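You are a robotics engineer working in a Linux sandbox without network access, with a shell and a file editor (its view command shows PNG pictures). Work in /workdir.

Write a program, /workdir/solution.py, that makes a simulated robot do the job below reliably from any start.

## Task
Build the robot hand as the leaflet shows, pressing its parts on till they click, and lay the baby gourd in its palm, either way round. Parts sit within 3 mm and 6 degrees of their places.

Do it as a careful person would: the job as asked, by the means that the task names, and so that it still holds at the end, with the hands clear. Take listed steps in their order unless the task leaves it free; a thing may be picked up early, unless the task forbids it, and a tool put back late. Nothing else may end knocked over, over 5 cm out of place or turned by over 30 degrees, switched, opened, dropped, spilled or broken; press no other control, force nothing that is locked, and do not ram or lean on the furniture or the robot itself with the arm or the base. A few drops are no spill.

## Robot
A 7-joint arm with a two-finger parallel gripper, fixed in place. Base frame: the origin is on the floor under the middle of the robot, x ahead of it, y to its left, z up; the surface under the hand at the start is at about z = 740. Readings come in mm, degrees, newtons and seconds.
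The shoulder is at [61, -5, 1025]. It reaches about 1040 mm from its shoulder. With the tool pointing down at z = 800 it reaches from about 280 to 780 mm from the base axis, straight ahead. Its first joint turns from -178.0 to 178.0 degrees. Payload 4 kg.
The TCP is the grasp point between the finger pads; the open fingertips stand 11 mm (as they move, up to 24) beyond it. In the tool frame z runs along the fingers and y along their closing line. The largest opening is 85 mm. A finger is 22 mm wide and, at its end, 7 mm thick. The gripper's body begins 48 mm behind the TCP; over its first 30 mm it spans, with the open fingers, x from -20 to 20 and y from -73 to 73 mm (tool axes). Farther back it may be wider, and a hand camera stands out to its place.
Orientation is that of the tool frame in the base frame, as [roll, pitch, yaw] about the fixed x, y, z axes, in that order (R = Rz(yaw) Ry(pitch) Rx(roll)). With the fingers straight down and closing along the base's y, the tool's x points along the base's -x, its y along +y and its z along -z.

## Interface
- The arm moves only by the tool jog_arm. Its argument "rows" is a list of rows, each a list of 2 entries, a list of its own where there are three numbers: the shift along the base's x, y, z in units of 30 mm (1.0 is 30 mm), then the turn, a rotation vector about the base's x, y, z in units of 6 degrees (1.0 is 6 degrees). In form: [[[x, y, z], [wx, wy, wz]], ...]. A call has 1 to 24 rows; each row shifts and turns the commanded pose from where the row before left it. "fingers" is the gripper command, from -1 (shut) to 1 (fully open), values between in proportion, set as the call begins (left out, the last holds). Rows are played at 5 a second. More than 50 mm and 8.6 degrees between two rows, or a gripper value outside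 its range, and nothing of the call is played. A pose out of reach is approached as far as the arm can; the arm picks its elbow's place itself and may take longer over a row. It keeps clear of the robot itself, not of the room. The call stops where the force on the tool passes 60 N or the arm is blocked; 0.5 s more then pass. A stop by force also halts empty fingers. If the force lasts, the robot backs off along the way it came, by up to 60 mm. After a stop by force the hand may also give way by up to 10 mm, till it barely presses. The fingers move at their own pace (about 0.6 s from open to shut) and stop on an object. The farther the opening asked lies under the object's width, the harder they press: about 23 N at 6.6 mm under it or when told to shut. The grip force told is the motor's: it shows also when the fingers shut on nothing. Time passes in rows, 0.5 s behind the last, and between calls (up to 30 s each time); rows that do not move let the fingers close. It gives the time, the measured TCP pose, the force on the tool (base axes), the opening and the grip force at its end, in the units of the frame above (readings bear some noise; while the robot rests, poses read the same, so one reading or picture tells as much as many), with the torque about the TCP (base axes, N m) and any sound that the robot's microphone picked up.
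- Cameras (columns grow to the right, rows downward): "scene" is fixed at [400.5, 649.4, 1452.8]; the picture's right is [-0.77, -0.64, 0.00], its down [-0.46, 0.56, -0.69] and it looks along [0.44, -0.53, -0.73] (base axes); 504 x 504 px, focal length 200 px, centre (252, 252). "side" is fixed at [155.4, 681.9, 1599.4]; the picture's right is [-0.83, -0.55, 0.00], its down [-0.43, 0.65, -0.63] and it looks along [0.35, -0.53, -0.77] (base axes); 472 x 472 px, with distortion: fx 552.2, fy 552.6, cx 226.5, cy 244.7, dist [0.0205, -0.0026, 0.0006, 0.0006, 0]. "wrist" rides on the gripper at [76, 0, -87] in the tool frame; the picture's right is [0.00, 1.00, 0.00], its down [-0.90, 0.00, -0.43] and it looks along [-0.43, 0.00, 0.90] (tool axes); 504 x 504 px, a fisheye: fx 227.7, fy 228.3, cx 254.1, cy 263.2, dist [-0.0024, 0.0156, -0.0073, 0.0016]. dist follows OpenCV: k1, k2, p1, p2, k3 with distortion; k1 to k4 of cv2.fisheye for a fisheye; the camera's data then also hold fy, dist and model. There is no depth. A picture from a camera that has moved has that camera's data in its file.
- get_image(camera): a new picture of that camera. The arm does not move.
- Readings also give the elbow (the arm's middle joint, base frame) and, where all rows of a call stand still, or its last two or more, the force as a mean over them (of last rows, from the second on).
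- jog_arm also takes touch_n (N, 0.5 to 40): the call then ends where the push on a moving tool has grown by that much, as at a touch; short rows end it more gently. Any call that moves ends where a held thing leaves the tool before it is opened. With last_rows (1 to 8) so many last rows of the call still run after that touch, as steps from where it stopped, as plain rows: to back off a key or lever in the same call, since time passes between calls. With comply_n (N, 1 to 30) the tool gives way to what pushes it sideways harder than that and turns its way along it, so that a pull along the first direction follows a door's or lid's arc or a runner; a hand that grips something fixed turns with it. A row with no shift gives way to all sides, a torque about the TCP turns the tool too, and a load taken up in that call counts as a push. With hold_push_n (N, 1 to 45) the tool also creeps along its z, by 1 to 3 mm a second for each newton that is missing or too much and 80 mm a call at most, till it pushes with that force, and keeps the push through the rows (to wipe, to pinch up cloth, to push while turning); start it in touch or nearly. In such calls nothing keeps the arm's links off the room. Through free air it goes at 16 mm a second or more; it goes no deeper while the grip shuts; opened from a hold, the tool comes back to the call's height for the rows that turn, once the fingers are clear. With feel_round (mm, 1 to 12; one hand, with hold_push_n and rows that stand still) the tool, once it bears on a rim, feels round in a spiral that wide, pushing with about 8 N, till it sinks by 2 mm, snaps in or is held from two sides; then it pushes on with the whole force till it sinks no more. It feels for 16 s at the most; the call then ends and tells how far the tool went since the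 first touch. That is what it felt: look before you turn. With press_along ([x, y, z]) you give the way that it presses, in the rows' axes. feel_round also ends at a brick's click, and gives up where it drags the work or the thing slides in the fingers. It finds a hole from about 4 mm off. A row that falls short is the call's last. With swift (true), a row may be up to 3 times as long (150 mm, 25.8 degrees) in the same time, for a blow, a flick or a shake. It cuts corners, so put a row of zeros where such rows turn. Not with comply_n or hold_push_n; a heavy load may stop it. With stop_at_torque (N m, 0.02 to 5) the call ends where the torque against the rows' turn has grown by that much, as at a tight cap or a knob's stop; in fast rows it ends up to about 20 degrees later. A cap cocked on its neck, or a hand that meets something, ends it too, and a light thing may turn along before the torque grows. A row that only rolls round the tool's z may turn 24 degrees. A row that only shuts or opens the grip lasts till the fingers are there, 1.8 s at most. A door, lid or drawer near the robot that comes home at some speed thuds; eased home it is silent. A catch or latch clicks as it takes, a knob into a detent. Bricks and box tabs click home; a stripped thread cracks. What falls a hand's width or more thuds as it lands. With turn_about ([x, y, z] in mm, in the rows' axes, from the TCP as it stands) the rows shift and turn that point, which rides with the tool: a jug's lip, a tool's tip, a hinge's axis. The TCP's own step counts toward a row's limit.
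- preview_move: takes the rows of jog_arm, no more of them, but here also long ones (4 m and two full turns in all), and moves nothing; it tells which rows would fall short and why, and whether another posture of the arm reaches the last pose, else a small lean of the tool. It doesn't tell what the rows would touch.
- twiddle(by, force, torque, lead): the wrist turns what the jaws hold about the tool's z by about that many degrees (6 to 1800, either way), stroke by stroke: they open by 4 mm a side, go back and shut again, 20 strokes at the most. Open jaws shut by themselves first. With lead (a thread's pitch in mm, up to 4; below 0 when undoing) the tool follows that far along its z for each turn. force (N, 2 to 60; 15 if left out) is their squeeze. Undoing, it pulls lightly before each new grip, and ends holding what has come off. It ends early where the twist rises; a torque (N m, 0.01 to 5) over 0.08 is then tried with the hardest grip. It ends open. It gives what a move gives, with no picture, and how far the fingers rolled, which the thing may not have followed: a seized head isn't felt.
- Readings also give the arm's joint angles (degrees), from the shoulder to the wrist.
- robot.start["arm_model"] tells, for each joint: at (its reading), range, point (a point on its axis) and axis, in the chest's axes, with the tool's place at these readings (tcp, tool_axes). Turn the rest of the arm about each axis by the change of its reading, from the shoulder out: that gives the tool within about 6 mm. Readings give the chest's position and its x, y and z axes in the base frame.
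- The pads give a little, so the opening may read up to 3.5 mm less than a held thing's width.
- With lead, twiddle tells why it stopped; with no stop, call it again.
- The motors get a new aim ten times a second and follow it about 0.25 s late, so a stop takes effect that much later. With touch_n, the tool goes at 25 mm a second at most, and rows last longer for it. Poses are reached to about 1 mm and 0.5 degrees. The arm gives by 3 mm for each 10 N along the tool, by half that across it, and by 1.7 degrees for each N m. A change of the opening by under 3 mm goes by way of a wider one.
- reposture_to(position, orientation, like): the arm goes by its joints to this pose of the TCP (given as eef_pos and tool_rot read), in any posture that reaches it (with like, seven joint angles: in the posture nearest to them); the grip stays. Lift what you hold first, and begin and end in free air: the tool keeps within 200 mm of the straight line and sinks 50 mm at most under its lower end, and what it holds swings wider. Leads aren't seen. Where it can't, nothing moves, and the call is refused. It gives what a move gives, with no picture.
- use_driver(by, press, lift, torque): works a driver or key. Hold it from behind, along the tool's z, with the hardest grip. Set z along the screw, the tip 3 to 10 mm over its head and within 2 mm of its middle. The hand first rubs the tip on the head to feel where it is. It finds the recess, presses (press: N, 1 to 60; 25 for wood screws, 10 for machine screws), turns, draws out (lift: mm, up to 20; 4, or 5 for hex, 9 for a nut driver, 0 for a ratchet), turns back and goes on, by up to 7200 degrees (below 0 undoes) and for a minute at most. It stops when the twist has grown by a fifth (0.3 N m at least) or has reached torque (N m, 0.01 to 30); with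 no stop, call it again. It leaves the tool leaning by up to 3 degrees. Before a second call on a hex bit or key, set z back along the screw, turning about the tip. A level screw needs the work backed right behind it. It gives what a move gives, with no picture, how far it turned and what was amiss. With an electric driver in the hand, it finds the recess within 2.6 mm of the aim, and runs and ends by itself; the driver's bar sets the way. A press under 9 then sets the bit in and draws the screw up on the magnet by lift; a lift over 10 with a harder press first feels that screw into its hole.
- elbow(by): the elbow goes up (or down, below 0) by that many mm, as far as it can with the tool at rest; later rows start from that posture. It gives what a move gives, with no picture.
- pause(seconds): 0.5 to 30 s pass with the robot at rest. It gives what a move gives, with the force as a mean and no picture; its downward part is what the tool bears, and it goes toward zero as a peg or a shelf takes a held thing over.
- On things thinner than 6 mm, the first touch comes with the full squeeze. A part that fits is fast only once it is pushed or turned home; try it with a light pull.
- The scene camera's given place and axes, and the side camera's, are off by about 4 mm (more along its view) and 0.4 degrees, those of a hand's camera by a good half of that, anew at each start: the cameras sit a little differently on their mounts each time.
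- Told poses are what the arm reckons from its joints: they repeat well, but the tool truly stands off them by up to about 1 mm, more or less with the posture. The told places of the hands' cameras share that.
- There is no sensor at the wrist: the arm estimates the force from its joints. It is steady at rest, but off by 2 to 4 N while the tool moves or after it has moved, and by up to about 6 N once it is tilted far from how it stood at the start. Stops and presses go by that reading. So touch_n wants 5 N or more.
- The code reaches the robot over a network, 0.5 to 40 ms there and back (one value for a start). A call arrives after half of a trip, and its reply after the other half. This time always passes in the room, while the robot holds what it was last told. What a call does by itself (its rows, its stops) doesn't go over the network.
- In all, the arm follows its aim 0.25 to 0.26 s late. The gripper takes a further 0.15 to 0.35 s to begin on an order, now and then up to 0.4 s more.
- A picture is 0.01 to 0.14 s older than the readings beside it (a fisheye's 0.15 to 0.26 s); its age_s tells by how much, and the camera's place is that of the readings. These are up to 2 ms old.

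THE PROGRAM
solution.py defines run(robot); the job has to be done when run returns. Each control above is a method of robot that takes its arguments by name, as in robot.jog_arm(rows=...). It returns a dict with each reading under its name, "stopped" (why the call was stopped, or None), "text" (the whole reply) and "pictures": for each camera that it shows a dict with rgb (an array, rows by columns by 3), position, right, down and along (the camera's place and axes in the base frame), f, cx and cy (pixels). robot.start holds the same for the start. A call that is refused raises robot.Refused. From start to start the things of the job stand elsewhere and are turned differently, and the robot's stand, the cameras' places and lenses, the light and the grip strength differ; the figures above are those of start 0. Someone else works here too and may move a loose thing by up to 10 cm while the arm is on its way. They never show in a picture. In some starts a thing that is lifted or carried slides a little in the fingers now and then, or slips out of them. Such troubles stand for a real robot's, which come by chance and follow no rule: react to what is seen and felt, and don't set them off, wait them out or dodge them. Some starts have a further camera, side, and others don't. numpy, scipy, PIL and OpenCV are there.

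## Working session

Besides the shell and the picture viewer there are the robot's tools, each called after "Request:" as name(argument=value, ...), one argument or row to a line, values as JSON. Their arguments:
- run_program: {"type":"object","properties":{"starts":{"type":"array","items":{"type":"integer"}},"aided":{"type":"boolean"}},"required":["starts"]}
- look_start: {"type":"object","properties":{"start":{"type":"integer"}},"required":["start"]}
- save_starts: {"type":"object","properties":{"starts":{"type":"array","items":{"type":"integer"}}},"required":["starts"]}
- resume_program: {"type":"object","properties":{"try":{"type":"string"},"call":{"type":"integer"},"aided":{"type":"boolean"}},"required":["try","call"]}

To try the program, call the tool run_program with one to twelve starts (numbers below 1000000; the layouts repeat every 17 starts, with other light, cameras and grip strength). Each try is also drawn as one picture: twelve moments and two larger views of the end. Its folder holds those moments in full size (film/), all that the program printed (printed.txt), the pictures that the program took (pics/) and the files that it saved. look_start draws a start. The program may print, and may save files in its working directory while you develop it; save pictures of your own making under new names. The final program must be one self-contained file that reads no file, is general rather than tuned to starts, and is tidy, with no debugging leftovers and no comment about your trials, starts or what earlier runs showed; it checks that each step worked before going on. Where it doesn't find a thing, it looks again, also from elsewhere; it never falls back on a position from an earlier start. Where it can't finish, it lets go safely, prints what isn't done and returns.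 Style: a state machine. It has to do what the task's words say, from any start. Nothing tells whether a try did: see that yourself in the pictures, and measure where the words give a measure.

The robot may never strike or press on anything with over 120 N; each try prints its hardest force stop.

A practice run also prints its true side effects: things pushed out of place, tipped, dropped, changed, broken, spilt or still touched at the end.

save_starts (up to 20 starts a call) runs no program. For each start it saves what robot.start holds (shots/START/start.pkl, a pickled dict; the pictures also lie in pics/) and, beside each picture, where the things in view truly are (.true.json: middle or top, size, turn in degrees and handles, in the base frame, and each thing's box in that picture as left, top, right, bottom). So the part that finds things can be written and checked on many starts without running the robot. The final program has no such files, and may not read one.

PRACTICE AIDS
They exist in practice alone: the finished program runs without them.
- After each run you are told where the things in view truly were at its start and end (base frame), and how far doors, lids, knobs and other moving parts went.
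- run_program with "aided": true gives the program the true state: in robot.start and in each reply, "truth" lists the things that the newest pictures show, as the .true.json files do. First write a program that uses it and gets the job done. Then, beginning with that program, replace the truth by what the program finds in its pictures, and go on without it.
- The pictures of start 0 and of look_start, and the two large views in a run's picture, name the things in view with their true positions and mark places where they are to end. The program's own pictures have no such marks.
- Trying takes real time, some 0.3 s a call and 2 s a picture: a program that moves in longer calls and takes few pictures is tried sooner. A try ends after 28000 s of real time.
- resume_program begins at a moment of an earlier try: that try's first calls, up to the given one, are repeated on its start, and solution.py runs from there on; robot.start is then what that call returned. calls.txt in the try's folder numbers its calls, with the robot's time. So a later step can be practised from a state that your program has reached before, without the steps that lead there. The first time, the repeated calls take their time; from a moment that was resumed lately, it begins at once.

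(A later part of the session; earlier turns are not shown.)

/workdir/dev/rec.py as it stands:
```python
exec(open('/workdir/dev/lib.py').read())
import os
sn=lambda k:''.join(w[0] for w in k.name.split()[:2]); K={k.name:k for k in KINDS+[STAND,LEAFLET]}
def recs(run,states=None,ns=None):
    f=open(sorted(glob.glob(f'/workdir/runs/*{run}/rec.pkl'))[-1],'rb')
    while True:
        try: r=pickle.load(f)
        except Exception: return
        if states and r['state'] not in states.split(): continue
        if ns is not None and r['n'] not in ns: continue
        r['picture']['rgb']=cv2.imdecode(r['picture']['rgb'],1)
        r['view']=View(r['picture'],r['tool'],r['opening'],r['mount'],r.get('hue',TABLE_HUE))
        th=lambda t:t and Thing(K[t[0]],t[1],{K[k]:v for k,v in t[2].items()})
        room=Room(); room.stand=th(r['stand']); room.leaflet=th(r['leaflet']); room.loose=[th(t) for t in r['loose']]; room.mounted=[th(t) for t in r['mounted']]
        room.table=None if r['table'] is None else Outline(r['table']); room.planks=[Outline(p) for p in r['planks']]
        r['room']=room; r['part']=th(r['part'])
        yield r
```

Request:
run_program(
  starts=[68012,68013,68014,68015,68016,68017,68018,68019,68020],
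)

```text
start 68012: the program ran to its end; ended at 1289 s after 728 calls; force stops 0; side effects: none; picture: runs/051_start68012/film.png
truly, at the start (base frame, mm): robot hand stand middle [307.0, 380.0, 772.0], turned -51.0 degrees; palm pad middle [457.0, 322.0, 760.0], turned 175.0 degrees; baby gourd middle [409.0, 118.0, 763.0], turned -40.0 degrees; driver board middle [523.0, 445.0, 748.0], turned 43.0 degrees; palm cover middle [688.0, 52.0, 749.0], turned -27.0 degrees; finger motor middle [-61.0, 557.0, 756.0], turned 11.0 degrees; finger lower link middle [120.0, 541.0, 765.0], turned 123.0 degrees; finger upper link middle [12.0, 478.0, 755.0], turned -16.0 degrees; finger tip middle [12.0, 587.0, 765.0], turned -173.0 degrees; finger motor middle [347.0, 525.0, 756.0], turned 18.0 degrees; finger lower link middle [301.0, 677.0, 756.0], turned 156.0 degrees; finger upper link middle [265.0, 798.0, 755.0], turned -91.0 degrees; finger tip middle [146.0, 651.0, 765.0], turned 143.0 degrees; finger motor middle [-18.0, 678.0, 760.0], turned -168.0 degrees; finger lower link middle [193.0, 481.0, 765.0], turned -60.0 degrees; finger upper link middle [111.0, 394.0, 755.0], turned 54.0 degrees
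truly, at the end (base frame, mm): robot hand stand middle [307.0, 380.0, 772.0], turned -51.0 degrees; palm pad middle [325.0, 394.0, 807.0], turned -51.0 degrees; baby gourd middle [316.0, 403.0, 834.0], turned 128.0 degrees; driver board middle [324.0, 394.0, 779.0], turned -51.0 degrees; palm cover middle [324.0, 394.0, 797.0], turned 129.0 degrees; finger motor middle [361.0, 424.0, 808.0], turned -51.0 degrees; finger lower link middle [391.0, 391.0, 833.0], turned -51.0 degrees; finger upper link middle [363.0, 425.0, 857.0], turned -51.0 degrees; finger tip middle [359.0, 422.0, 881.0], turned -51.0 degrees; finger motor middle [334.0, 458.0, 808.0], turned -51.0 degrees; finger lower link middle [363.0, 426.0, 833.0], turned -51.0 degrees; finger upper link middle [390.0, 391.0, 857.0], turned -51.0 degrees; finger tip middle [331.0, 457.0, 881.0], turned -51.0 degrees; finger motor middle [389.0, 390.0, 808.0], turned 129.0 degrees; finger lower link middle [335.0, 460.0, 833.0], turned -51.0 degrees; finger upper link middle [335.0, 459.0, 857.0], turned -51.0 degrees
Setback: stopped in row 11: the held thing left the tool; the commanded pose is now the measured one
The hand is built and holds the gourd.

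start 68013: the program ran to its end; ended at 1295 s after 737 calls; force stops 0; side effects: none; picture: runs/051_start68013/film.png
truly, at the start (base frame, mm): robot hand stand middle [322.0, -378.0, 772.0], turned -130.0 degrees; palm pad middle [-39.0, -562.0, 751.0], turned -158.0 degrees; baby gourd middle [378.0, -626.0, 763.0], turned -136.0 degrees; driver board middle [0.0, -688.0, 754.0], turned 25.0 degrees; palm cover middle [186.0, -621.0, 758.0], turned 49.0 degrees; finger motor middle [614.0, -310.0, 752.0], turned -162.0 degrees; finger lower link middle [419.0, -183.0, 765.0], turned -134.0 degrees; finger upper link middle [494.0, -28.0, 755.0], turned 104.0 degrees; finger tip middle [548.0, -227.0, 765.0], turned -65.0 degrees; finger motor middle [179.0, -298.0, 756.0], turned -38.0 degrees; finger lower link middle [628.0, -2.0, 756.0], turned 83.0 degrees; finger upper link middle [691.0, -136.0, 759.0], turned -99.0 degrees; finger tip middle [454.0, -234.0, 765.0], turned -123.0 degrees; finger motor middle [685.0, -62.0, 756.0], turned 3.0 degrees; finger lower link middle [296.0, -219.0, 756.0], turned -85.0 degrees; finger upper link middle [523.0, -94.0, 764.0], turned 119.0 degrees
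truly, at the end (base frame, mm): robot hand stand middle [322.0, -378.0, 772.0], turned -130.0 degrees; palm pad middle [339.0, -393.0, 807.0], turned 50.0 degrees; baby gourd middle [332.0, -402.0, 835.0], turned -130.0 degrees; driver board middle [339.0, -393.0, 779.0], turned 50.0 degrees; palm cover middle [339.0, -393.0, 797.0], turned -130.0 degrees; finger motor middle [347.0, -457.0, 808.0], turned 49.0 degrees; finger lower link middle [377.0, -425.0, 833.0], turned -130.0 degrees; finger upper link middle [405.0, -391.0, 857.0], turned -130.0 degrees; finger tip middle [373.0, -422.0, 881.0], turned -130.0 degrees; finger motor middle [404.0, -390.0, 808.0], turned 50.0 degrees; finger lower link middle [349.0, -459.0, 833.0], turned -130.0 degrees; finger upper link middle [377.0, -425.0, 857.0], turned -130.0 degrees; finger tip middle [401.0, -388.0, 881.0], turned -130.0 degrees; finger motor middle [375.0, -424.0, 808.0], turned -130.0 degrees; finger lower link middle [405.0, -391.0, 833.0], turned -130.0 degrees; finger upper link middle [348.0, -458.0, 857.0], turned -130.0 degrees
The hand is built and holds the gourd.

start 68014: the program ran to its end; ended at 996 s after 566 calls; force stops 0; side effects: none; picture: runs/051_start68014/film.png
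truly, at the start (base frame, mm): robot hand stand middle [509.0, -94.0, 772.0], turned -86.0 degrees; palm pad middle [628.0, -539.0, 758.0], turned -82.0 degrees; baby gourd middle [367.0, -205.0, 763.0], turned -93.0 degrees; driver board middle [671.0, -10.0, 748.0], turned 94.0 degrees; palm cover middle [662.0, -272.0, 753.0], turned -40.0 degrees; finger motor middle [335.0, 345.0, 756.0], turned -15.0 degrees; finger lower link middle [339.0, -4.0, 756.0], turned 143.0 degrees; finger upper link middle [371.0, 272.0, 755.0], turned -73.0 degrees; finger tip middle [695.0, 69.0, 756.0], turned -72.0 degrees; finger motor middle [683.0, -130.0, 756.0], turned 87.0 degrees; finger lower link middle [336.0, 223.0, 756.0], turned -86.0 degrees; finger upper link middle [421.0, 199.0, 764.0], turned 17.0 degrees; finger tip middle [550.0, 181.0, 765.0], turned -141.0 degrees; finger motor middle [368.0, 124.0, 756.0], turned -12.0 degrees; finger lower link middle [360.0, 54.0, 756.0], turned 74.0 degrees; finger upper link middle [723.0, 159.0, 755.0], turned -164.0 degrees
truly, at the end (base frame, mm): robot hand stand middle [509.0, -94.0, 772.0], turned -86.0 degrees; palm pad middle [531.0, -93.0, 807.0], turned 95.0 degrees; baby gourd middle [530.0, -81.0, 835.0], turned 94.0 degrees; driver board middle [531.0, -93.0, 779.0], turned 95.0 degrees; palm cover middle [531.0, -93.0, 797.0], turned 95.0 degrees; finger motor middle [583.0, -133.0, 808.0], turned -86.0 degrees; finger lower link middle [581.0, -89.0, 833.0], turned -85.0 degrees; finger upper link middle [581.0, -89.0, 857.0], turned -85.0 degrees; finger tip middle [573.0, -46.0, 881.0], turned -85.0 degrees; finger motor middle [576.0, -45.0, 808.0], turned 95.0 degrees; finger lower link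 middle [585.0, -133.0, 833.0], turned -85.0 degrees; finger upper link middle [584.0, -133.0, 857.0], turned -86.0 degrees; finger tip middle [576.0, -89.0, 881.0], turned -85.0 degrees; finger motor middle [579.0, -89.0, 808.0], turned -86.0 degrees; finger lower link middle [578.0, -45.0, 833.0], turned -85.0 degrees; finger upper link middle [577.0, -45.0, 857.0], turned -85.0 degrees
The hand is built and holds the gourd.

start 68015: the program ran to its end; ended at 1244 s after 696 calls; force stops 0; side effects: none; picture: runs/051_start68015/film.png
truly, at the start (base frame, mm): robot hand stand middle [568.0, -100.0, 772.0], turned -90.0 degrees; palm pad middle [433.0, -475.0, 757.0], turned -117.0 degrees; baby gourd middle [388.0, -328.0, 763.0], turned -132.0 degrees; driver board middle [719.0, -133.0, 748.0], turned 78.0 degrees; palm cover middle [628.0, -273.0, 758.0], turned -84.0 degrees; finger motor middle [657.0, 35.0, 765.0], turned -42.0 degrees; finger lower link middle [642.0, 303.0, 765.0], turned -118.0 degrees; finger upper link middle [661.0, 393.0, 755.0], turned -153.0 degrees; finger tip middle [494.0, 356.0, 756.0], turned -26.0 degrees; finger motor middle [417.0, 182.0, 756.0], turned 57.0 degrees; finger lower link middle [402.0, -155.0, 756.0], turned -150.0 degrees; finger upper link middle [414.0, -54.0, 755.0], turned -154.0 degrees; finger tip middle [705.0, -31.0, 756.0], turned -61.0 degrees; finger motor middle [499.0, 92.0, 765.0], turned -159.0 degrees; finger lower link middle [735.0, 100.0, 756.0], turned 110.0 degrees; finger upper link middle [415.0, 94.0, 755.0], turned 44.0 degrees
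truly, at the end (base frame, mm): robot hand stand middle [568.0, -100.0, 772.0], turned -90.0 degrees; palm pad middle [590.0, -101.0, 807.0], turned 90.0 degrees; baby gourd middle [589.0, -87.0, 835.0], turned 89.0 degrees; driver board middle [590.0, -100.0, 779.0], turned 90.0 degrees; palm cover middle [590.0, -100.0, 797.0], turned 90.0 degrees; finger motor middle [638.0, -56.0, 808.0], turned -91.0 degrees; finger lower link middle [640.0, -144.0, 833.0], turned -90.0 degrees; finger upper link middle [639.0, -144.0, 857.0], turned -90.0 degrees; finger tip middle [635.0, -144.0, 881.0], turned -90.0 degrees; finger motor middle [638.0, -144.0, 808.0], turned 90.0 degrees; finger lower link middle [640.0, -100.0, 833.0], turned -90.0 degrees; finger upper link middle [639.0, -56.0, 857.0], turned -90.0 degrees; finger tip middle [635.0, -56.0, 881.0], turned -90.0 degrees; finger motor middle [638.0, -100.0, 808.0], turned 90.0 degrees; finger lower link middle [640.0, -56.0, 833.0], turned -90.0 degrees; finger upper link middle [639.0, -100.0, 857.0], turned -91.0 degrees
Setback: stopped in row 11: the held thing left the tool; the commanded pose is now the measured one
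Setback: stopped in row 7: the held thing left the tool; the commanded pose is now the measured one
The hand is built and holds the gourd.

start 68016: the program ran to its end; ended at 1128 s after 628 calls; force stops 0; side effects: none; picture: runs/051_start68016/film.png
truly, at the start (base frame, mm): robot hand stand middle [515.0, 239.0, 772.0], turned -93.0 degrees; palm pad middle [359.0, -104.0, 751.0], turned 119.0 degrees; baby gourd middle [448.0, 34.0, 772.0], turned -90.0 degrees; driver board middle [409.0, -230.0, 748.0], turned -76.0 degrees; palm cover middle [740.0, -93.0, 749.0], turned -130.0 degrees; finger motor middle [454.0, 493.0, 765.0], turned 83.0 degrees; finger lower link middle [494.0, 536.0, 765.0], turned -67.0 degrees; finger upper link middle [688.0, 505.0, 755.0], turned -4.0 degrees; finger tip middle [372.0, 665.0, 756.0], turned -147.0 degrees; finger motor middle [486.0, 342.0, 752.0], turned 89.0 degrees; finger lower link middle [358.0, 360.0, 756.0], turned -23.0 degrees; finger upper link middle [352.0, 566.0, 755.0], turned 101.0 degrees; finger tip middle [358.0, 492.0, 756.0], turned 154.0 degrees; finger motor middle [369.0, 257.0, 756.0], turned -171.0 degrees; finger lower link middle [569.0, 530.0, 765.0], turned -140.0 degrees; finger upper link middle [677.0, 659.0, 755.0], turned 50.0 degrees
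truly, at the end (base frame, mm): robot hand stand middle [515.0, 239.0, 772.0], turned -93.0 degrees; palm pad middle [537.0, 238.0, 807.0], turned -92.0 degrees; baby gourd middle [538.0, 249.0, 834.0], turned 88.0 degrees; driver board middle [537.0, 238.0, 779.0], turned -93.0 degrees; palm cover middle [537.0, 238.0, 797.0], turned -92.0 degrees; finger motor middle [585.0, 236.0, 808.0], turned 88.0 degrees; finger lower link middle [585.0, 192.0, 833.0], turned -93.0 degrees; finger upper link middle [589.0, 280.0, 857.0], turned -93.0 degrees; finger tip middle [580.0, 192.0, 881.0], turned -92.0 degrees; finger motor middle [583.0, 192.0, 808.0], turned -92.0 degrees; finger lower link middle [589.0, 280.0, 833.0], turned -93.0 degrees; finger upper link middle [587.0, 236.0, 857.0], turned -93.0 degrees; finger tip middle [582.0, 236.0, 881.0], turned -92.0 degrees; finger motor middle [587.0, 280.0, 808.0], turned 87.0 degrees; finger lower link middle [587.0, 236.0, 833.0], turned -92.0 degrees; finger upper link middle [585.0, 192.0, 857.0], turned -93.0 degrees
The hand is built and holds the gourd.

start 68017: the program ran to its end; ended at 1120 s after 634 calls; force stops 0; side effects: none; picture: runs/051_start68017/film.png
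truly, at the start (base frame, mm): robot hand stand middle [514.0, 60.0, 772.0], turned -91.0 degrees; palm pad middle [423.0, -465.0, 751.0], turned 159.0 degrees; baby gourd middle [448.0, -166.0, 772.0], turned -90.0 degrees; driver board middle [554.0, -135.0, 757.0], turned -32.0 degrees; palm cover middle [354.0, -60.0, 749.0], turned 107.0 degrees; finger motor middle [491.0, 505.0, 756.0], turned -151.0 degrees; finger lower link middle [487.0, 187.0, 765.0], turned -142.0 degrees; finger upper link middle [362.0, 276.0, 755.0], turned -76.0 degrees; finger tip middle [643.0, 271.0, 756.0], turned 94.0 degrees; finger motor middle [350.0, 57.0, 756.0], turned 139.0 degrees; finger lower link middle [769.0, 341.0, 756.0], turned -15.0 degrees; finger upper link middle [342.0, 109.0, 755.0], turned -8.0 degrees; finger tip middle [548.0, 313.0, 765.0], turned -91.0 degrees; finger motor middle [711.0, -74.0, 756.0], turned -149.0 degrees; finger lower link middle [348.0, 389.0, 756.0], turned 68.0 degrees; finger upper link middle [361.0, 183.0, 755.0], turned -175.0 degrees
truly, at the end (base frame, mm): robot hand stand middle [514.0, 60.0, 772.0], turned -91.0 degrees; palm pad middle [536.0, 59.0, 807.0], turned -91.0 degrees; baby gourd middle [536.0, 70.0, 834.0], turned 88.0 degrees; driver board middle [536.0, 59.0, 779.0], turned 88.0 degrees; palm cover middle [536.0, 59.0, 797.0], turned -91.0 degrees; finger motor middle [583.0, 14.0, 808.0], turned 88.0 degrees; finger lower link middle [587.0, 102.0, 833.0], turned -91.0 degrees; finger upper link middle [585.0, 14.0, 857.0], turned -92.0 degrees; finger tip middle [582.0, 102.0, 881.0], turned -91.0 degrees; finger motor middle [584.0, 58.0, 808.0], turned 89.0 degrees; finger lower link middle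 [586.0, 58.0, 833.0], turned -91.0 degrees; finger upper link middle [585.0, 58.0, 857.0], turned -91.0 degrees; finger tip middle [581.0, 58.0, 881.0], turned -92.0 degrees; finger motor middle [585.0, 102.0, 808.0], turned -91.0 degrees; finger lower link middle [585.0, 14.0, 833.0], turned -92.0 degrees; finger upper link middle [586.0, 102.0, 857.0], turned -91.0 degrees
The hand is built and holds the gourd.

start 68018: the program ran to its end; ended at 1252 s after 714 calls; force stops 0; side effects: none; picture: runs/051_start68018/film.png
truly, at the start (base frame, mm): robot hand stand middle [594.0, -18.0, 772.0], turned -89.0 degrees; palm pad middle [835.0, -360.0, 751.0], turned -19.0 degrees; baby gourd middle [548.0, -216.0, 772.0], turned -90.0 degrees; driver board middle [730.0, -299.0, 757.0], turned -30.0 degrees; palm cover middle [531.0, -477.0, 749.0], turned 97.0 degrees; finger motor middle [759.0, 253.0, 756.0], turned -86.0 degrees; finger lower link middle [464.0, 47.0, 756.0], turned 120.0 degrees; finger upper link middle [831.0, 172.0, 755.0], turned 105.0 degrees; finger tip middle [734.0, 31.0, 756.0], turned 63.0 degrees; finger motor middle [552.0, 178.0, 765.0], turned 6.0 degrees; finger lower link middle [551.0, 224.0, 765.0], turned 105.0 degrees; finger upper link middle [572.0, 308.0, 764.0], turned 43.0 degrees; finger tip middle [536.0, 425.0, 760.0], turned 106.0 degrees; finger motor middle [785.0, 64.0, 756.0], turned 61.0 degrees; finger lower link middle [766.0, -222.0, 756.0], turned 45.0 degrees; finger upper link middle [713.0, 220.0, 753.0], turned 59.0 degrees
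truly, at the end (base frame, mm): robot hand stand middle [594.0, -18.0, 772.0], turned -89.0 degrees; palm pad middle [616.0, -18.0, 807.0], turned -89.0 degrees; baby gourd middle [616.0, -7.0, 835.0], turned 91.0 degrees; driver board middle [616.0, -18.0, 779.0], turned -89.0 degrees; palm cover middle [616.0, -18.0, 797.0], turned -89.0 degrees; finger motor middle [665.0, -61.0, 808.0], turned -90.0 degrees; finger lower link middle [666.0, 27.0, 833.0], turned -89.0 degrees; finger upper link middle [665.0, 27.0, 857.0], turned -89.0 degrees; finger tip middle [661.0, 27.0, 881.0], turned -89.0 degrees; finger motor middle [664.0, -17.0, 808.0], turned -90.0 degrees; finger lower link middle [667.0, -61.0, 833.0], turned -90.0 degrees; finger upper link middle [666.0, -17.0, 857.0], turned -90.0 degrees; finger tip middle [662.0, -61.0, 881.0], turned -90.0 degrees; finger motor middle [664.0, 27.0, 808.0], turned 91.0 degrees; finger lower link middle [666.0, -17.0, 833.0], turned -89.0 degrees; finger upper link middle [666.0, -61.0, 857.0], turned -89.0 degrees
The hand is built and holds the gourd.

start 68019: the program ran to its end; ended at 1249 s after 686 calls; force stops 0; side effects: none; picture: runs/051_start68019/film.png
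truly, at the start (base frame, mm): robot hand stand middle [518.0, 50.0, 772.0], turned -90.0 degrees; palm pad middle [424.0, -326.0, 759.0], turned -148.0 degrees; baby gourd middle [383.0, -155.0, 763.0], turned -102.0 degrees; driver board middle [540.0, -139.0, 757.0], turned -115.0 degrees; palm cover middle [679.0, -208.0, 751.0], turned 131.0 degrees; finger motor middle [442.0, 511.0, 756.0], turned 172.0 degrees; finger lower link middle [572.0, 523.0, 756.0], turned 17.0 degrees; finger upper link middle [800.0, 250.0, 755.0], turned 7.0 degrees; finger tip middle [736.0, 325.0, 756.0], turned 17.0 degrees; finger motor middle [384.0, 26.0, 756.0], turned 97.0 degrees; finger lower link middle [541.0, 264.0, 765.0], turned -77.0 degrees; finger upper link middle [343.0, 370.0, 755.0], turned 46.0 degrees; finger tip middle [645.0, 115.0, 756.0], turned 73.0 degrees; finger motor middle [360.0, 222.0, 756.0], turned -163.0 degrees; finger lower link middle [442.0, 444.0, 765.0], turned 91.0 degrees; finger upper link middle [444.0, 328.0, 764.0], turned -62.0 degrees
truly, at the end (base frame, mm): robot hand stand middle [518.0, 50.0, 772.0], turned -90.0 degrees; palm pad middle [540.0, 49.0, 807.0], turned 90.0 degrees; baby gourd middle [540.0, 62.0, 835.0], turned 89.0 degrees; driver board middle [540.0, 50.0, 779.0], turned -90.0 degrees; palm cover middle [540.0, 50.0, 797.0], turned -90.0 degrees; finger motor middle [588.0, 50.0, 808.0], turned 89.0 degrees; finger lower link middle [590.0, 6.0, 833.0], turned -91.0 degrees; finger upper link middle [590.0, 94.0, 857.0], turned -91.0 degrees; finger tip middle [585.0, 50.0, 881.0], turned -90.0 degrees; finger motor middle [588.0, 6.0, 808.0], turned 90.0 degrees; finger lower link middle [590.0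, 94.0, 833.0], turned -90.0 degrees; finger upper link middle [589.0, 6.0, 857.0], turned -90.0 degrees; finger tip middle [585.0, 94.0, 881.0], turned -90.0 degrees; finger motor middle [588.0, 94.0, 808.0], turned 89.0 degrees; finger lower link middle [590.0, 50.0, 833.0], turned -90.0 degrees; finger upper link middle [590.0, 50.0, 857.0], turned -90.0 degrees
The hand is built and holds the gourd.

start 68020: the program ran to its end; ended at 1225 s after 694 calls; force stops 0; side effects: none; picture: runs/051_start68020/film.png
truly, at the start (base frame, mm): robot hand stand middle [469.0, 7.0, 772.0], turned -89.0 degrees; palm pad middle [407.0, -327.0, 760.0], turned -93.0 degrees; baby gourd middle [315.0, -257.0, 763.0], turned 75.0 degrees; driver board middle [309.0, 29.0, 748.0], turned -41.0 degrees; palm cover middle [518.0, -343.0, 758.0], turned 149.0 degrees; finger motor middle [678.0, 335.0, 756.0], turned -9.0 degrees; finger lower link middle [592.0, 55.0, 756.0], turned -10.0 degrees; finger upper link middle [285.0, 323.0, 755.0], turned 178.0 degrees; finger tip middle [359.0, 228.0, 765.0], turned 22.0 degrees; finger motor middle [468.0, 428.0, 765.0], turned -93.0 degrees; finger lower link middle [595.0, 207.0, 752.0], turned -1.0 degrees; finger upper link middle [601.0, 422.0, 752.0], turned -158.0 degrees; finger tip middle [630.0, 162.0, 756.0], turned 99.0 degrees; finger motor middle [303.0, -75.0, 756.0], turned -110.0 degrees; finger lower link middle [627.0, -59.0, 756.0], turned 60.0 degrees; finger upper link middle [573.0, 153.0, 760.0], turned 38.0 degrees
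truly, at the end (base frame, mm): robot hand stand middle [469.0, 7.0, 772.0], turned -89.0 degrees; palm pad middle [491.0, 7.0, 807.0], turned 90.0 degrees; baby gourd middle [492.0, -4.0, 835.0], turned -91.0 degrees; driver board middle [491.0, 7.0, 779.0], turned -89.0 degrees; palm cover middle [491.0, 7.0, 797.0], turned -90.0 degrees; finger motor middle [539.0, 8.0, 808.0], turned -90.0 degrees; finger lower link middle [541.0, 52.0, 833.0], turned -90.0 degrees; finger upper link middle [540.0, 52.0, 857.0], turned -90.0 degrees; finger tip middle [537.0, -36.0, 881.0], turned -90.0 degrees; finger motor middle [540.0, -36.0, 808.0], turned -90.0 degrees; finger lower link middle [542.0, -36.0, 833.0], turned -90.0 degrees; finger upper link middle [541.0, -36.0, 857.0], turned -89.0 degrees; finger tip middle [536.0, 52.0, 881.0], turned -90.0 degrees; finger motor middle [539.0, 52.0, 808.0], turned -89.0 degrees; finger lower link middle [541.0, 8.0, 833.0], turned -90.0 degrees; finger upper link middle [541.0, 8.0, 857.0], turned -89.0 degrees
Setback: the finger lower link slipped out
The hand is built and holds the gourd.
```

```bash
cd /workdir && export OMP_NUM_THREADS=1 OPENBLAS_NUM_THREADS=1 && python3 dev/endcheck.py 051_start68012:307.2,379.7,-51 051_start68013:322,-378,-130.2 051_start68014:509,-94.3,-85.5 051_start68015:568,-100,-90 051_start68016:515,239,-92.6 051_start68017:514,60,-91.3 051_start68018:594,-18,-89.2 051_start68019:518,50,-90 051_start68020:469,7,-89.3
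```

```text
051_start68012 tm 2.1/1/0.48 tl 1.7/3/0.47 tu 1.0/1/0.37 tt 2.8/1/0.51 ft 1.2/1/0.46 ft 1.3/1/0.51 ft 0.7/2/0.54
051_start68013 tm 0.3/1/0.50 tl 0.6/1/0.50 tu 1.7/1/0.53 tt 1.3/1/0.69 ft 1.6/0/0.68 ft 1.5/0/0.67 ft 1.5/1/0.69
051_start68014 tm 0.6/0/0.53 tl 1.0/0/0.54 tu 1.9/2/0.52 tt 1.9/0/0.68 ft 2.1/0/0.58 ft 1.8/1/0.59 ft 2.1/2/0.62
051_start68015 tm 0.4/1/0.40 tl 0.8/0/0.56 tu 0.5/1/0.45 tt 1.9/0/0.56 ft 3.0/3/0.58 ft 2.3/0/0.51 ft 1.8/0/0.57
051_start68016 tm 1.0/2/0.43 tl 0.9/1/0.51 tu 1.7/1/0.48 tt 3.6/2/0.52 ft 2.7/5/0.43 ft 2.8/4/0.41 ft 1.8/4/0.47
051_start68017 tm 0.8/0/0.54 tl 1.9/1/0.55 tu 2.3/1/0.48 tt 2.5/0/0.57 ft 1.8/0/0.41 ft 2.1/1/0.51 ft 2.9/2/0.54
051_start68018 tm 0.5/3/0.44 tl 2.6/0/0.66 tu 1.4/0/0.50 tt 1.7/0/0.69 ft 1.3/0/0.61 ft 1.9/1/0.66 ft 1.6/0/0.62
051_start68019 tm 2.8/1/0.43 tl 1.1/2/0.49 tu 1.9/0/0.47 tt 2.1/1/0.56 ft 1.5/1/0.45 ft 1.5/1/0.49 ft 1.8/4/0.48
051_start68020 tm 0.7/0/0.47 tl 0.7/1/0.52 tu 0.4/1/0.50 tt 1.4/2/0.61 ft 1.2/1/0.52 ft 1.1/2/0.51 ft 0.8/1/0.46
```

View /tmp/o.png

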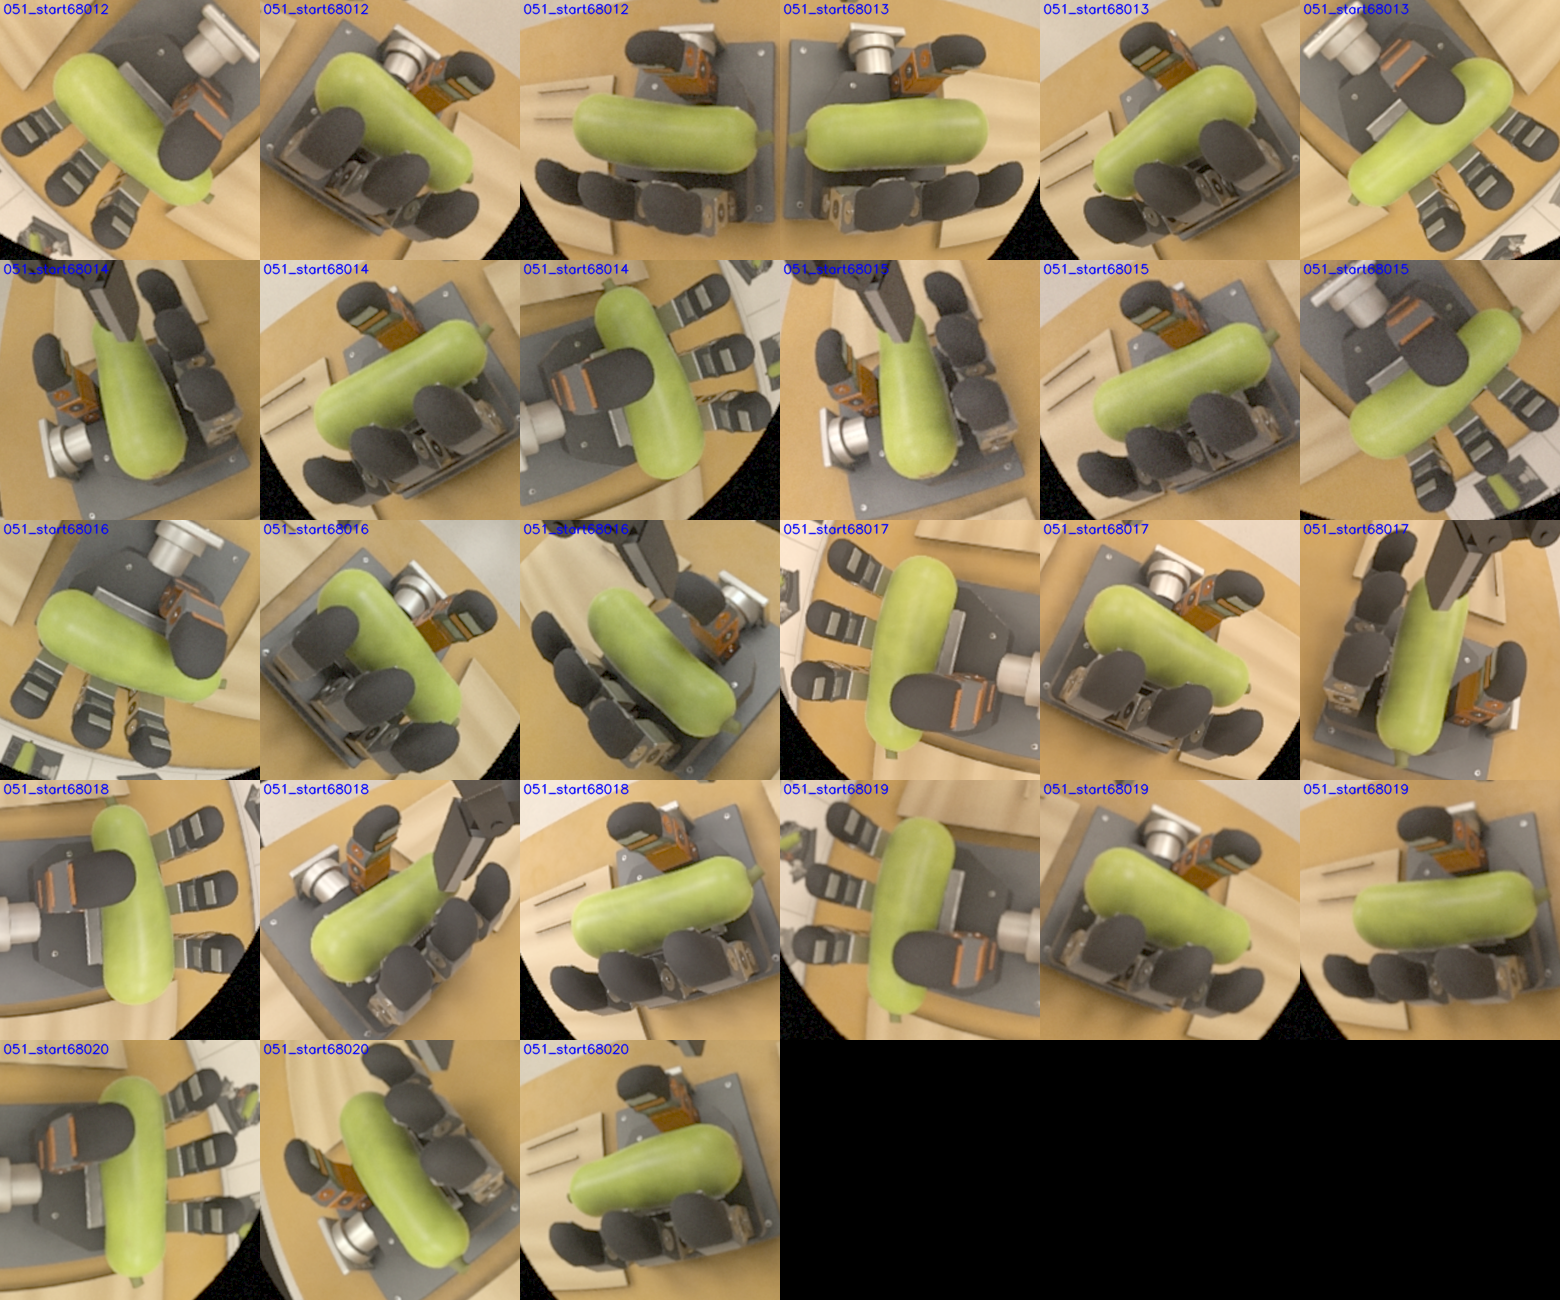

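Request:
run_program(
  starts=[68021,68022,68023,68024,68025,68026,68027,68028],
)

```text
start 68021: the program ran to its end; ended at 1226 s after 700 calls; force stops 0; side effects: none; picture: runs/052_start68021/film.png
truly, at the start (base frame, mm): robot hand stand middle [524.0, -99.0, 772.0], turned -101.0 degrees; palm pad middle [701.0, -574.0, 751.0], turned -37.0 degrees; baby gourd middle [448.0, -316.0, 772.0], turned -90.0 degrees; driver board middle [582.0, -278.0, 757.0], turned 85.0 degrees; palm cover middle [349.0, -217.0, 749.0], turned 168.0 degrees; finger motor middle [687.0, 285.0, 756.0], turned -3.0 degrees; finger lower link middle [490.0, 254.0, 765.0], turned 77.0 degrees; finger upper link middle [388.0, 47.0, 752.0], turned 12.0 degrees; finger tip middle [744.0, 324.0, 756.0], turned -17.0 degrees; finger motor middle [358.0, 310.0, 756.0], turned 114.0 degrees; finger lower link middle [528.0, 410.0, 756.0], turned -5.0 degrees; finger upper link middle [728.0, 102.0, 755.0], turned -94.0 degrees; finger tip middle [675.0, -46.0, 756.0], turned 86.0 degrees; finger motor middle [368.0, -2.0, 756.0], turned 102.0 degrees; finger lower link middle [634.0, 195.0, 761.0], turned 87.0 degrees; finger upper link middle [341.0, 167.0, 755.0], turned -82.0 degrees
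truly, at the end (base frame, mm): robot hand stand middle [524.0, -99.0, 772.0], turned -101.0 degrees; palm pad middle [545.0, -103.0, 807.0], turned 79.0 degrees; baby gourd middle [544.0, -113.0, 835.0], turned -102.0 degrees; driver board middle [545.0, -103.0, 779.0], turned 78.0 degrees; palm cover middle [545.0, -103.0, 797.0], turned 78.0 degrees; finger motor middle [592.0, -113.0, 808.0], turned -101.0 degrees; finger lower link middle [603.0, -70.0, 833.0], turned -102.0 degrees; finger upper link middle [585.0, -156.0, 857.0], turned -101.0 degrees; finger tip middle [581.0, -155.0, 881.0], turned -101.0 degrees; finger motor middle [584.0, -156.0, 808.0], turned 78.0 degrees; finger lower link middle [594.0, -113.0, 833.0], turned -102.0 degrees; finger upper link middle [603.0, -70.0, 857.0], turned -102.0 degrees; finger tip middle [598.0, -69.0, 881.0], turned -102.0 degrees; finger motor middle [601.0, -70.0, 808.0], turned 79.0 degrees; finger lower link middle [586.0, -156.0, 833.0], turned -102.0 degrees; finger upper link middle [594.0, -113.0, 857.0], turned -102.0 degrees
Setback: stopped in row 12: the held thing left the tool; the commanded pose is now the measured one
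Setback: stopped in row 8: the held thing left the tool; the commanded pose is now the measured one
The hand is built and holds the gourd.

start 68022: the program ran to its end; ended at 1108 s after 621 calls; force stops 0; side effects: none; picture: runs/052_start68022/film.png
truly, at the start (base frame, mm): robot hand stand middle [481.0, 256.0, 772.0], turned -46.0 degrees; palm pad middle [733.0, -127.0, 756.0], turned 111.0 degrees; baby gourd middle [681.0, 274.0, 767.0], turned -134.0 degrees; driver board middle [378.0, 360.0, 757.0], turned 169.0 degrees; palm cover middle [775.0, 245.0, 749.0], turned 77.0 degrees; finger motor middle [398.0, 612.0, 756.0], turned 47.0 degrees; finger lower link middle [283.0, 376.0, 765.0], turned 177.0 degrees; finger upper link middle [172.0, 520.0, 764.0], turned 122.0 degrees; finger tip middle [519.0, 527.0, 756.0], turned -146.0 degrees; finger motor middle [246.0, 235.0, 756.0], turned -96.0 degrees; finger lower link middle [189.0, 460.0, 765.0], turned 161.0 degrees; finger upper link middle [364.0, 138.0, 755.0], turned -82.0 degrees; finger tip middle [559.0, 481.0, 756.0], turned 6.0 degrees; finger motor middle [192.0, 309.0, 756.0], turned 132.0 degrees; finger lower link middle [241.0, 500.0, 765.0], turned 59.0 degrees; finger upper link middle [597.0, 409.0, 755.0], turned 49.0 degrees
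truly, at the end (base frame, mm): robot hand stand middle [481.0, 256.0, 772.0], turned -46.0 degrees; palm pad middle [497.0, 271.0, 807.0], turned -46.0 degrees; baby gourd middle [505.0, 263.0, 835.0], turned -46.0 degrees; driver board middle [497.0, 271.0, 779.0], turned 133.0 degrees; palm cover middle [497.0, 271.0, 797.0], turned -47.0 degrees; finger motor middle [531.0, 304.0, 808.0], turned -46.0 degrees; finger lower link middle [502.0, 338.0, 833.0], turned -46.0 degrees; finger upper link middle [563.0, 273.0, 857.0], turned -46.0 degrees; finger tip middle [529.0, 302.0, 881.0], turned -47.0 degrees; finger motor middle [501.0, 336.0, 808.0], turned -46.0 degrees; finger lower link middle [563.0, 274.0, 833.0], turned -47.0 degrees; finger upper link middle [532.0, 305.0, 857.0], turned -46.0 degrees; finger tip middle [499.0, 334.0, 881.0], turned -47.0 degrees; finger motor middle [562.0, 272.0, 808.0], turned 134.0 degrees; finger lower link middle [533.0, 306.0, 833.0], turned -47.0 degrees; finger upper link middle [502.0, 337.0, 857.0], turned -46.0 degrees
The hand is built and holds the gourd.

start 68023: the program ran to its end; ended at 1158 s after 674 calls; force stops 0; side effects: none; picture: runs/052_start68023/film.png
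truly, at the start (base frame, mm): robot hand stand middle [468.0, 100.0, 772.0], turned -90.0 degrees; palm pad middle [514.0, -264.0, 760.0], turned -105.0 degrees; baby gourd middle [502.0, -120.0, 772.0], turned -104.0 degrees; driver board middle [632.0, -62.0, 757.0], turned 19.0 degrees; palm cover middle [565.0, -387.0, 751.0], turned 75.0 degrees; finger motor middle [669.0, 478.0, 756.0], turned -90.0 degrees; finger lower link middle [569.0, 239.0, 765.0], turned 82.0 degrees; finger upper link middle [604.0, 425.0, 752.0], turned 147.0 degrees; finger tip middle [551.0, 368.0, 765.0], turned -89.0 degrees; finger motor middle [336.0, 30.0, 756.0], turned 96.0 degrees; finger lower link middle [607.0, 179.0, 756.0], turned -169.0 degrees; finger upper link middle [293.0, 171.0, 755.0], turned 141.0 degrees; finger tip middle [300.0, 552.0, 756.0], turned 51.0 degrees; finger motor middle [283.0, 272.0, 756.0], turned -165.0 degrees; finger lower link middle [599.0, 96.0, 756.0], turned 136.0 degrees; finger upper link middle [331.0, 226.0, 755.0], turned -177.0 degrees
truly, at the end (base frame, mm): robot hand stand middle [468.0, 100.0, 772.0], turned -90.0 degrees; palm pad middle [490.0, 100.0, 807.0], turned 90.0 degrees; baby gourd middle [490.0, 111.0, 834.0], turned 89.0 degrees; driver board middle [490.0, 100.0, 779.0], turned 90.0 degrees; palm cover middle [490.0, 100.0, 797.0], turned -90.0 degrees; finger motor middle [538.0, 56.0, 808.0], turned -90.0 degrees; finger lower link middle [540.0, 56.0, 833.0], turned -90.0 degrees; finger upper link middle [540.0, 56.0, 857.0], turned -90.0 degrees; finger tip middle [535.0, 144.0, 881.0], turned -90.0 degrees; finger motor middle [538.0, 144.0, 808.0], turned 90.0 degrees; finger lower link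 middle [540.0, 144.0, 833.0], turned -90.0 degrees; finger upper link middle [540.0, 100.0, 857.0], turned -90.0 degrees; finger tip middle [535.0, 56.0, 881.0], turned -90.0 degrees; finger motor middle [538.0, 100.0, 808.0], turned 91.0 degrees; finger lower link middle [540.0, 100.0, 833.0], turned -90.0 degrees; finger upper link middle [540.0, 144.0, 857.0], turned -90.0 degrees
The hand is built and holds the gourd.

start 68024: the program ran to its end; ended at 1217 s after 693 calls; force stops 0; side effects: none; picture: runs/052_start68024/film.png
truly, at the start (base frame, mm): robot hand stand middle [556.0, 4.0, 772.0], turned -92.0 degrees; palm pad middle [448.0, -460.0, 751.0], turned 150.0 degrees; baby gourd middle [420.0, -209.0, 763.0], turned 73.0 degrees; driver board middle [538.0, -146.0, 757.0], turned 153.0 degrees; palm cover middle [578.0, -466.0, 751.0], turned 127.0 degrees; finger motor middle [522.0, 463.0, 756.0], turned 37.0 degrees; finger lower link middle [791.0, 311.0, 756.0], turned -38.0 degrees; finger upper link middle [712.0, 177.0, 753.0], turned 68.0 degrees; finger tip middle [563.0, 524.0, 756.0], turned 173.0 degrees; finger motor middle [795.0, 145.0, 756.0], turned -39.0 degrees; finger lower link middle [710.0, 43.0, 756.0], turned 22.0 degrees; finger upper link middle [413.0, 269.0, 755.0], turned 79.0 degrees; finger tip middle [518.0, 242.0, 765.0], turned -69.0 degrees; finger motor middle [719.0, 236.0, 756.0], turned 127.0 degrees; finger lower link middle [418.0, 124.0, 756.0], turned -48.0 degrees; finger upper link middle [530.0, 161.0, 764.0], turned 13.0 degrees
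truly, at the end (base frame, mm): robot hand stand middle [556.0, 4.0, 772.0], turned -92.0 degrees; palm pad middle [579.0, 4.0, 807.0], turned -92.0 degrees; baby gourd middle [580.0, 15.0, 835.0], turned 88.0 degrees; driver board middle [578.0, 3.0, 779.0], turned -92.0 degrees; palm cover middle [578.0, 3.0, 797.0], turned -92.0 degrees; finger motor middle [625.0, -43.0, 808.0], turned -92.0 degrees; finger lower link middle [627.0, -43.0, 833.0], turned -92.0 degrees; finger upper link middle [628.0, 1.0, 857.0], turned -92.0 degrees; finger tip middle [622.0, -43.0, 881.0], turned -92.0 degrees; finger motor middle [628.0, 45.0, 808.0], turned -92.0 degrees; finger lower link middle [630.0, 45.0, 833.0], turned -92.0 degrees; finger upper link middle [630.0, 45.0, 857.0], turned -92.0 degrees; finger tip middle [625.0, 45.0, 881.0], turned -92.0 degrees; finger motor middle [626.0, 1.0, 808.0], turned 88.0 degrees; finger lower link middle [628.0, 1.0, 833.0], turned -92.0 degrees; finger upper link middle [626.0, -43.0, 857.0], turned -92.0 degrees
Setback: stopped in row 14: the held thing left the tool; the commanded pose is now the measured one
Setback: stopped in row 12: the held thing left the tool; the commanded pose is now the measured one
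The hand is built and holds the gourd.

start 68025: the program ran to its end; ended at 1200 s after 673 calls; force stops 0; side effects: none; picture: runs/052_start68025/film.png
truly, at the start (base frame, mm): robot hand stand middle [513.0, -97.0, 772.0], turned -97.0 degrees; palm pad middle [365.0, -572.0, 756.0], turned 58.0 degrees; baby gourd middle [435.0, -353.0, 772.0], turned -92.0 degrees; driver board middle [694.0, -176.0, 748.0], turned -51.0 degrees; palm cover middle [752.0, -370.0, 749.0], turned -125.0 degrees; finger motor middle [393.0, 42.0, 752.0], turned 80.0 degrees; finger lower link middle [657.0, 205.0, 756.0], turned 175.0 degrees; finger upper link middle [561.0, 174.0, 764.0], turned 174.0 degrees; finger tip middle [443.0, 238.0, 765.0], turned -83.0 degrees; finger motor middle [649.0, 365.0, 756.0], turned -31.0 degrees; finger lower link middle [560.0, 242.0, 765.0], turned -180.0 degrees; finger upper link middle [437.0, 296.0, 764.0], turned 167.0 degrees; finger tip middle [675.0, 85.0, 756.0], turned -139.0 degrees; finger motor middle [350.0, 210.0, 756.0], turned -76.0 degrees; finger lower link middle [677.0, -16.0, 756.0], turned 80.0 degrees; finger upper link middle [346.0, 3.0, 755.0], turned -32.0 degrees
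truly, at the end (base frame, mm): robot hand stand middle [513.0, -97.0, 772.0], turned -97.0 degrees; palm pad middle [535.0, -100.0, 807.0], turned -97.0 degrees; baby gourd middle [535.0, -111.0, 835.0], turned -97.0 degrees; driver board middle [535.0, -100.0, 779.0], turned -97.0 degrees; palm cover middle [535.0, -100.0, 797.0], turned 83.0 degrees; finger motor middle [577.0, -149.0, 808.0], turned -98.0 degrees; finger lower link middle [585.0, -106.0, 833.0], turned -97.0 degrees; finger upper link middle [590.0, -62.0, 857.0], turned -97.0 degrees; finger tip middle [574.0, -149.0, 881.0], turned -98.0 degrees; finger motor middle [583.0, -106.0, 808.0], turned -98.0 degrees; finger lower link middle [579.0, -150.0, 833.0], turned -98.0 degrees; finger upper link middle [579.0, -150.0, 857.0], turned -97.0 degrees; finger tip middle [585.0, -62.0, 881.0], turned -97.0 degrees; finger motor middle [588.0, -62.0, 808.0], turned -97.0 degrees; finger lower link middle [590.0, -62.0, 833.0], turned -97.0 degrees; finger upper link middle [584.0, -106.0, 857.0], turned -97.0 degrees
The hand is built and holds the gourd.

start 68026: the program ran to its end; ended at 1232 s after 679 calls; force stops 0; side effects: none; picture: runs/052_start68026/film.png
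truly, at the start (base frame, mm): robot hand stand middle [664.0, -47.0, 772.0], turned 1.0 degrees; palm pad middle [495.0, -454.0, 757.0], turned -1.0 degrees; baby gourd middle [548.0, -266.0, 772.0], turned -90.0 degrees; driver board middle [469.0, -103.0, 748.0], turned -116.0 degrees; palm cover middle [458.0, -248.0, 749.0], turned -44.0 degrees; finger motor middle [819.0, 240.0, 756.0], turned -82.0 degrees; finger lower link middle [615.0, 289.0, 765.0], turned -148.0 degrees; finger upper link middle [580.0, 184.0, 764.0], turned 116.0 degrees; finger tip middle [803.0, 96.0, 756.0], turned -163.0 degrees; finger motor middle [429.0, 246.0, 752.0], turned -22.0 degrees; finger lower link middle [461.0, -20.0, 756.0], turned -173.0 degrees; finger upper link middle [468.0, 177.0, 764.0], turned -121.0 degrees; finger tip middle [457.0, 32.0, 756.0], turned -49.0 degrees; finger motor middle [632.0, 128.0, 765.0], turned -178.0 degrees; finger lower link middle [512.0, 335.0, 765.0], turned 41.0 degrees; finger upper link middle [750.0, 201.0, 755.0], turned 98.0 degrees
truly, at the end (base frame, mm): robot hand stand middle [664.0, -46.0, 772.0], turned 1.0 degrees; palm pad middle [664.0, -25.0, 807.0], turned 2.0 degrees; baby gourd middle [652.0, -25.0, 834.0], turned -179.0 degrees; driver board middle [664.0, -25.0, 779.0], turned -179.0 degrees; palm cover middle [664.0, -25.0, 797.0], turned 1.0 degrees; finger motor middle [663.0, 23.0, 808.0], turned -179.0 degrees; finger lower link middle [663.0, 25.0, 833.0], turned 1.0 degrees; finger upper link middle [619.0, 24.0, 857.0], turned 2.0 degrees; finger tip middle [663.0, 20.0, 881.0], turned 1.0 degrees; finger motor middle [707.0, 24.0, 808.0], turned -178.0 degrees; finger lower link middle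 [619.0, 25.0, 833.0], turned 2.0 degrees; finger upper link middle [707.0, 26.0, 857.0], turned 1.0 degrees; finger tip middle [619.0, 20.0, 881.0], turned 1.0 degrees; finger motor middle [619.0, 23.0, 808.0], turned -179.0 degrees; finger lower link middle [707.0, 26.0, 833.0], turned 1.0 degrees; finger upper link middle [663.0, 25.0, 857.0], turned 1.0 degrees
Setback: stopped in row 11: the held thing left the tool; the commanded pose is now the measured one
The hand is built and holds the gourd.

start 68027: the program ran to its end; ended at 1261 s after 721 calls; force stops 0; side effects: none; picture: runs/052_start68027/film.png
truly, at the start (base frame, mm): robot hand stand middle [563.0, -54.0, 772.0], turned -88.0 degrees; palm pad middle [602.0, -219.0, 760.0], turned 168.0 degrees; baby gourd middle [395.0, -191.0, 763.0], turned 102.0 degrees; driver board middle [693.0, -464.0, 753.0], turned 96.0 degrees; palm cover middle [415.0, -481.0, 749.0], turned -69.0 degrees; finger motor middle [752.0, 312.0, 756.0], turned -89.0 degrees; finger lower link middle [608.0, 417.0, 756.0], turned -64.0 degrees; finger upper link middle [709.0, 264.0, 751.0], turned -74.0 degrees; finger tip middle [430.0, 137.0, 756.0], turned -132.0 degrees; finger motor middle [511.0, 312.0, 765.0], turned -94.0 degrees; finger lower link middle [417.0, 220.0, 756.0], turned -74.0 degrees; finger upper link middle [416.0, 327.0, 755.0], turned 131.0 degrees; finger tip middle [734.0, 233.0, 756.0], turned 4.0 degrees; finger motor middle [517.0, 73.0, 765.0], turned 158.0 degrees; finger lower link middle [414.0, -49.0, 756.0], turned 77.0 degrees; finger upper link middle [667.0, 108.0, 764.0], turned -34.0 degrees
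truly, at the end (base frame, mm): robot hand stand middle [563.0, -54.0, 772.0], turned -88.0 degrees; palm pad middle [585.0, -53.0, 807.0], turned -88.0 degrees; baby gourd middle [586.0, -63.0, 835.0], turned -88.0 degrees; driver board middle [585.0, -53.0, 779.0], turned 91.0 degrees; palm cover middle [585.0, -53.0, 797.0], turned 92.0 degrees; finger motor middle [633.0, -52.0, 808.0], turned -88.0 degrees; finger lower link middle [636.0, -95.0, 833.0], turned -89.0 degrees; finger upper link middle [635.0, -95.0, 857.0], turned -88.0 degrees; finger tip middle [630.0, -52.0, 881.0], turned -88.0 degrees; finger motor middle [634.0, -96.0, 808.0], turned -88.0 degrees; finger lower link middle [635.0, -51.0, 833.0], turned -89.0 degrees; finger upper link middle [634.0, -52.0, 857.0], turned -89.0 degrees; finger tip middle [631.0, -96.0, 881.0], turned -88.0 degrees; finger motor middle [631.0, -8.0, 808.0], turned 91.0 degrees; finger lower link middle [633.0, -8.0, 833.0], turned -88.0 degrees; finger upper link middle [633.0, -8.0, 857.0], turned -88.0 degrees
The hand is built and holds the gourd.

start 68028: the program ran to its end; ended at 1153 s after 629 calls; force stops 0; side effects: none; picture: runs/052_start68028/film.png
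truly, at the start (base frame, mm): robot hand stand middle [519.0, -66.0, 772.0], turned -89.0 degrees; palm pad middle [570.0, -473.0, 760.0], turned 2.0 degrees; baby gourd middle [683.0, -119.0, 763.0], turned -67.0 degrees; driver board middle [367.0, -418.0, 748.0], turned 170.0 degrees; palm cover middle [348.0, -254.0, 749.0], turned -100.0 degrees; finger motor middle [686.0, 116.0, 756.0], turned -170.0 degrees; finger lower link middle [496.0, 295.0, 765.0], turned -96.0 degrees; finger upper link middle [557.0, 31.0, 752.0], turned 105.0 degrees; finger tip middle [680.0, 228.0, 756.0], turned 175.0 degrees; finger motor middle [551.0, 406.0, 752.0], turned -102.0 degrees; finger lower link middle [363.0, 101.0, 756.0], turned 131.0 degrees; finger upper link middle [548.0, 460.0, 755.0], turned -56.0 degrees; finger tip middle [361.0, 202.0, 756.0], turned 114.0 degrees; finger motor middle [356.0, 322.0, 756.0], turned 175.0 degrees; finger lower link middle [422.0, 371.0, 765.0], turned 121.0 degrees; finger upper link middle [545.0, 152.0, 764.0], turned 38.0 degrees
truly, at the end (base frame, mm): robot hand stand middle [519.0, -66.0, 772.0], turned -89.0 degrees; palm pad middle [541.0, -65.0, 807.0], turned -89.0 degrees; baby gourd middle [542.0, -75.0, 835.0], turned -90.0 degrees; driver board middle [541.0, -66.0, 779.0], turned -89.0 degrees; palm cover middle [541.0, -66.0, 797.0], turned 91.0 degrees; finger motor middle [588.0, -21.0, 808.0], turned 91.0 degrees; finger lower link middle [591.0, -65.0, 833.0], turned -89.0 degrees; finger upper link middle [591.0, -109.0, 857.0], turned -89.0 degrees; finger tip middle [585.0, -21.0, 881.0], turned -90.0 degrees; finger motor middle [589.0, -109.0, 808.0], turned -90.0 degrees; finger lower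 link middle [590.0, -21.0, 833.0], turned -89.0 degrees; finger upper link middle [590.0, -65.0, 857.0], turned -89.0 degrees; finger tip middle [586.0, -109.0, 881.0], turned -89.0 degrees; finger motor middle [589.0, -65.0, 808.0], turned 91.0 degrees; finger lower link middle [591.0, -109.0, 833.0], turned -89.0 degrees; finger upper link middle [590.0, -21.0, 857.0], turned -89.0 degrees
The hand is built and holds the gourd.
```

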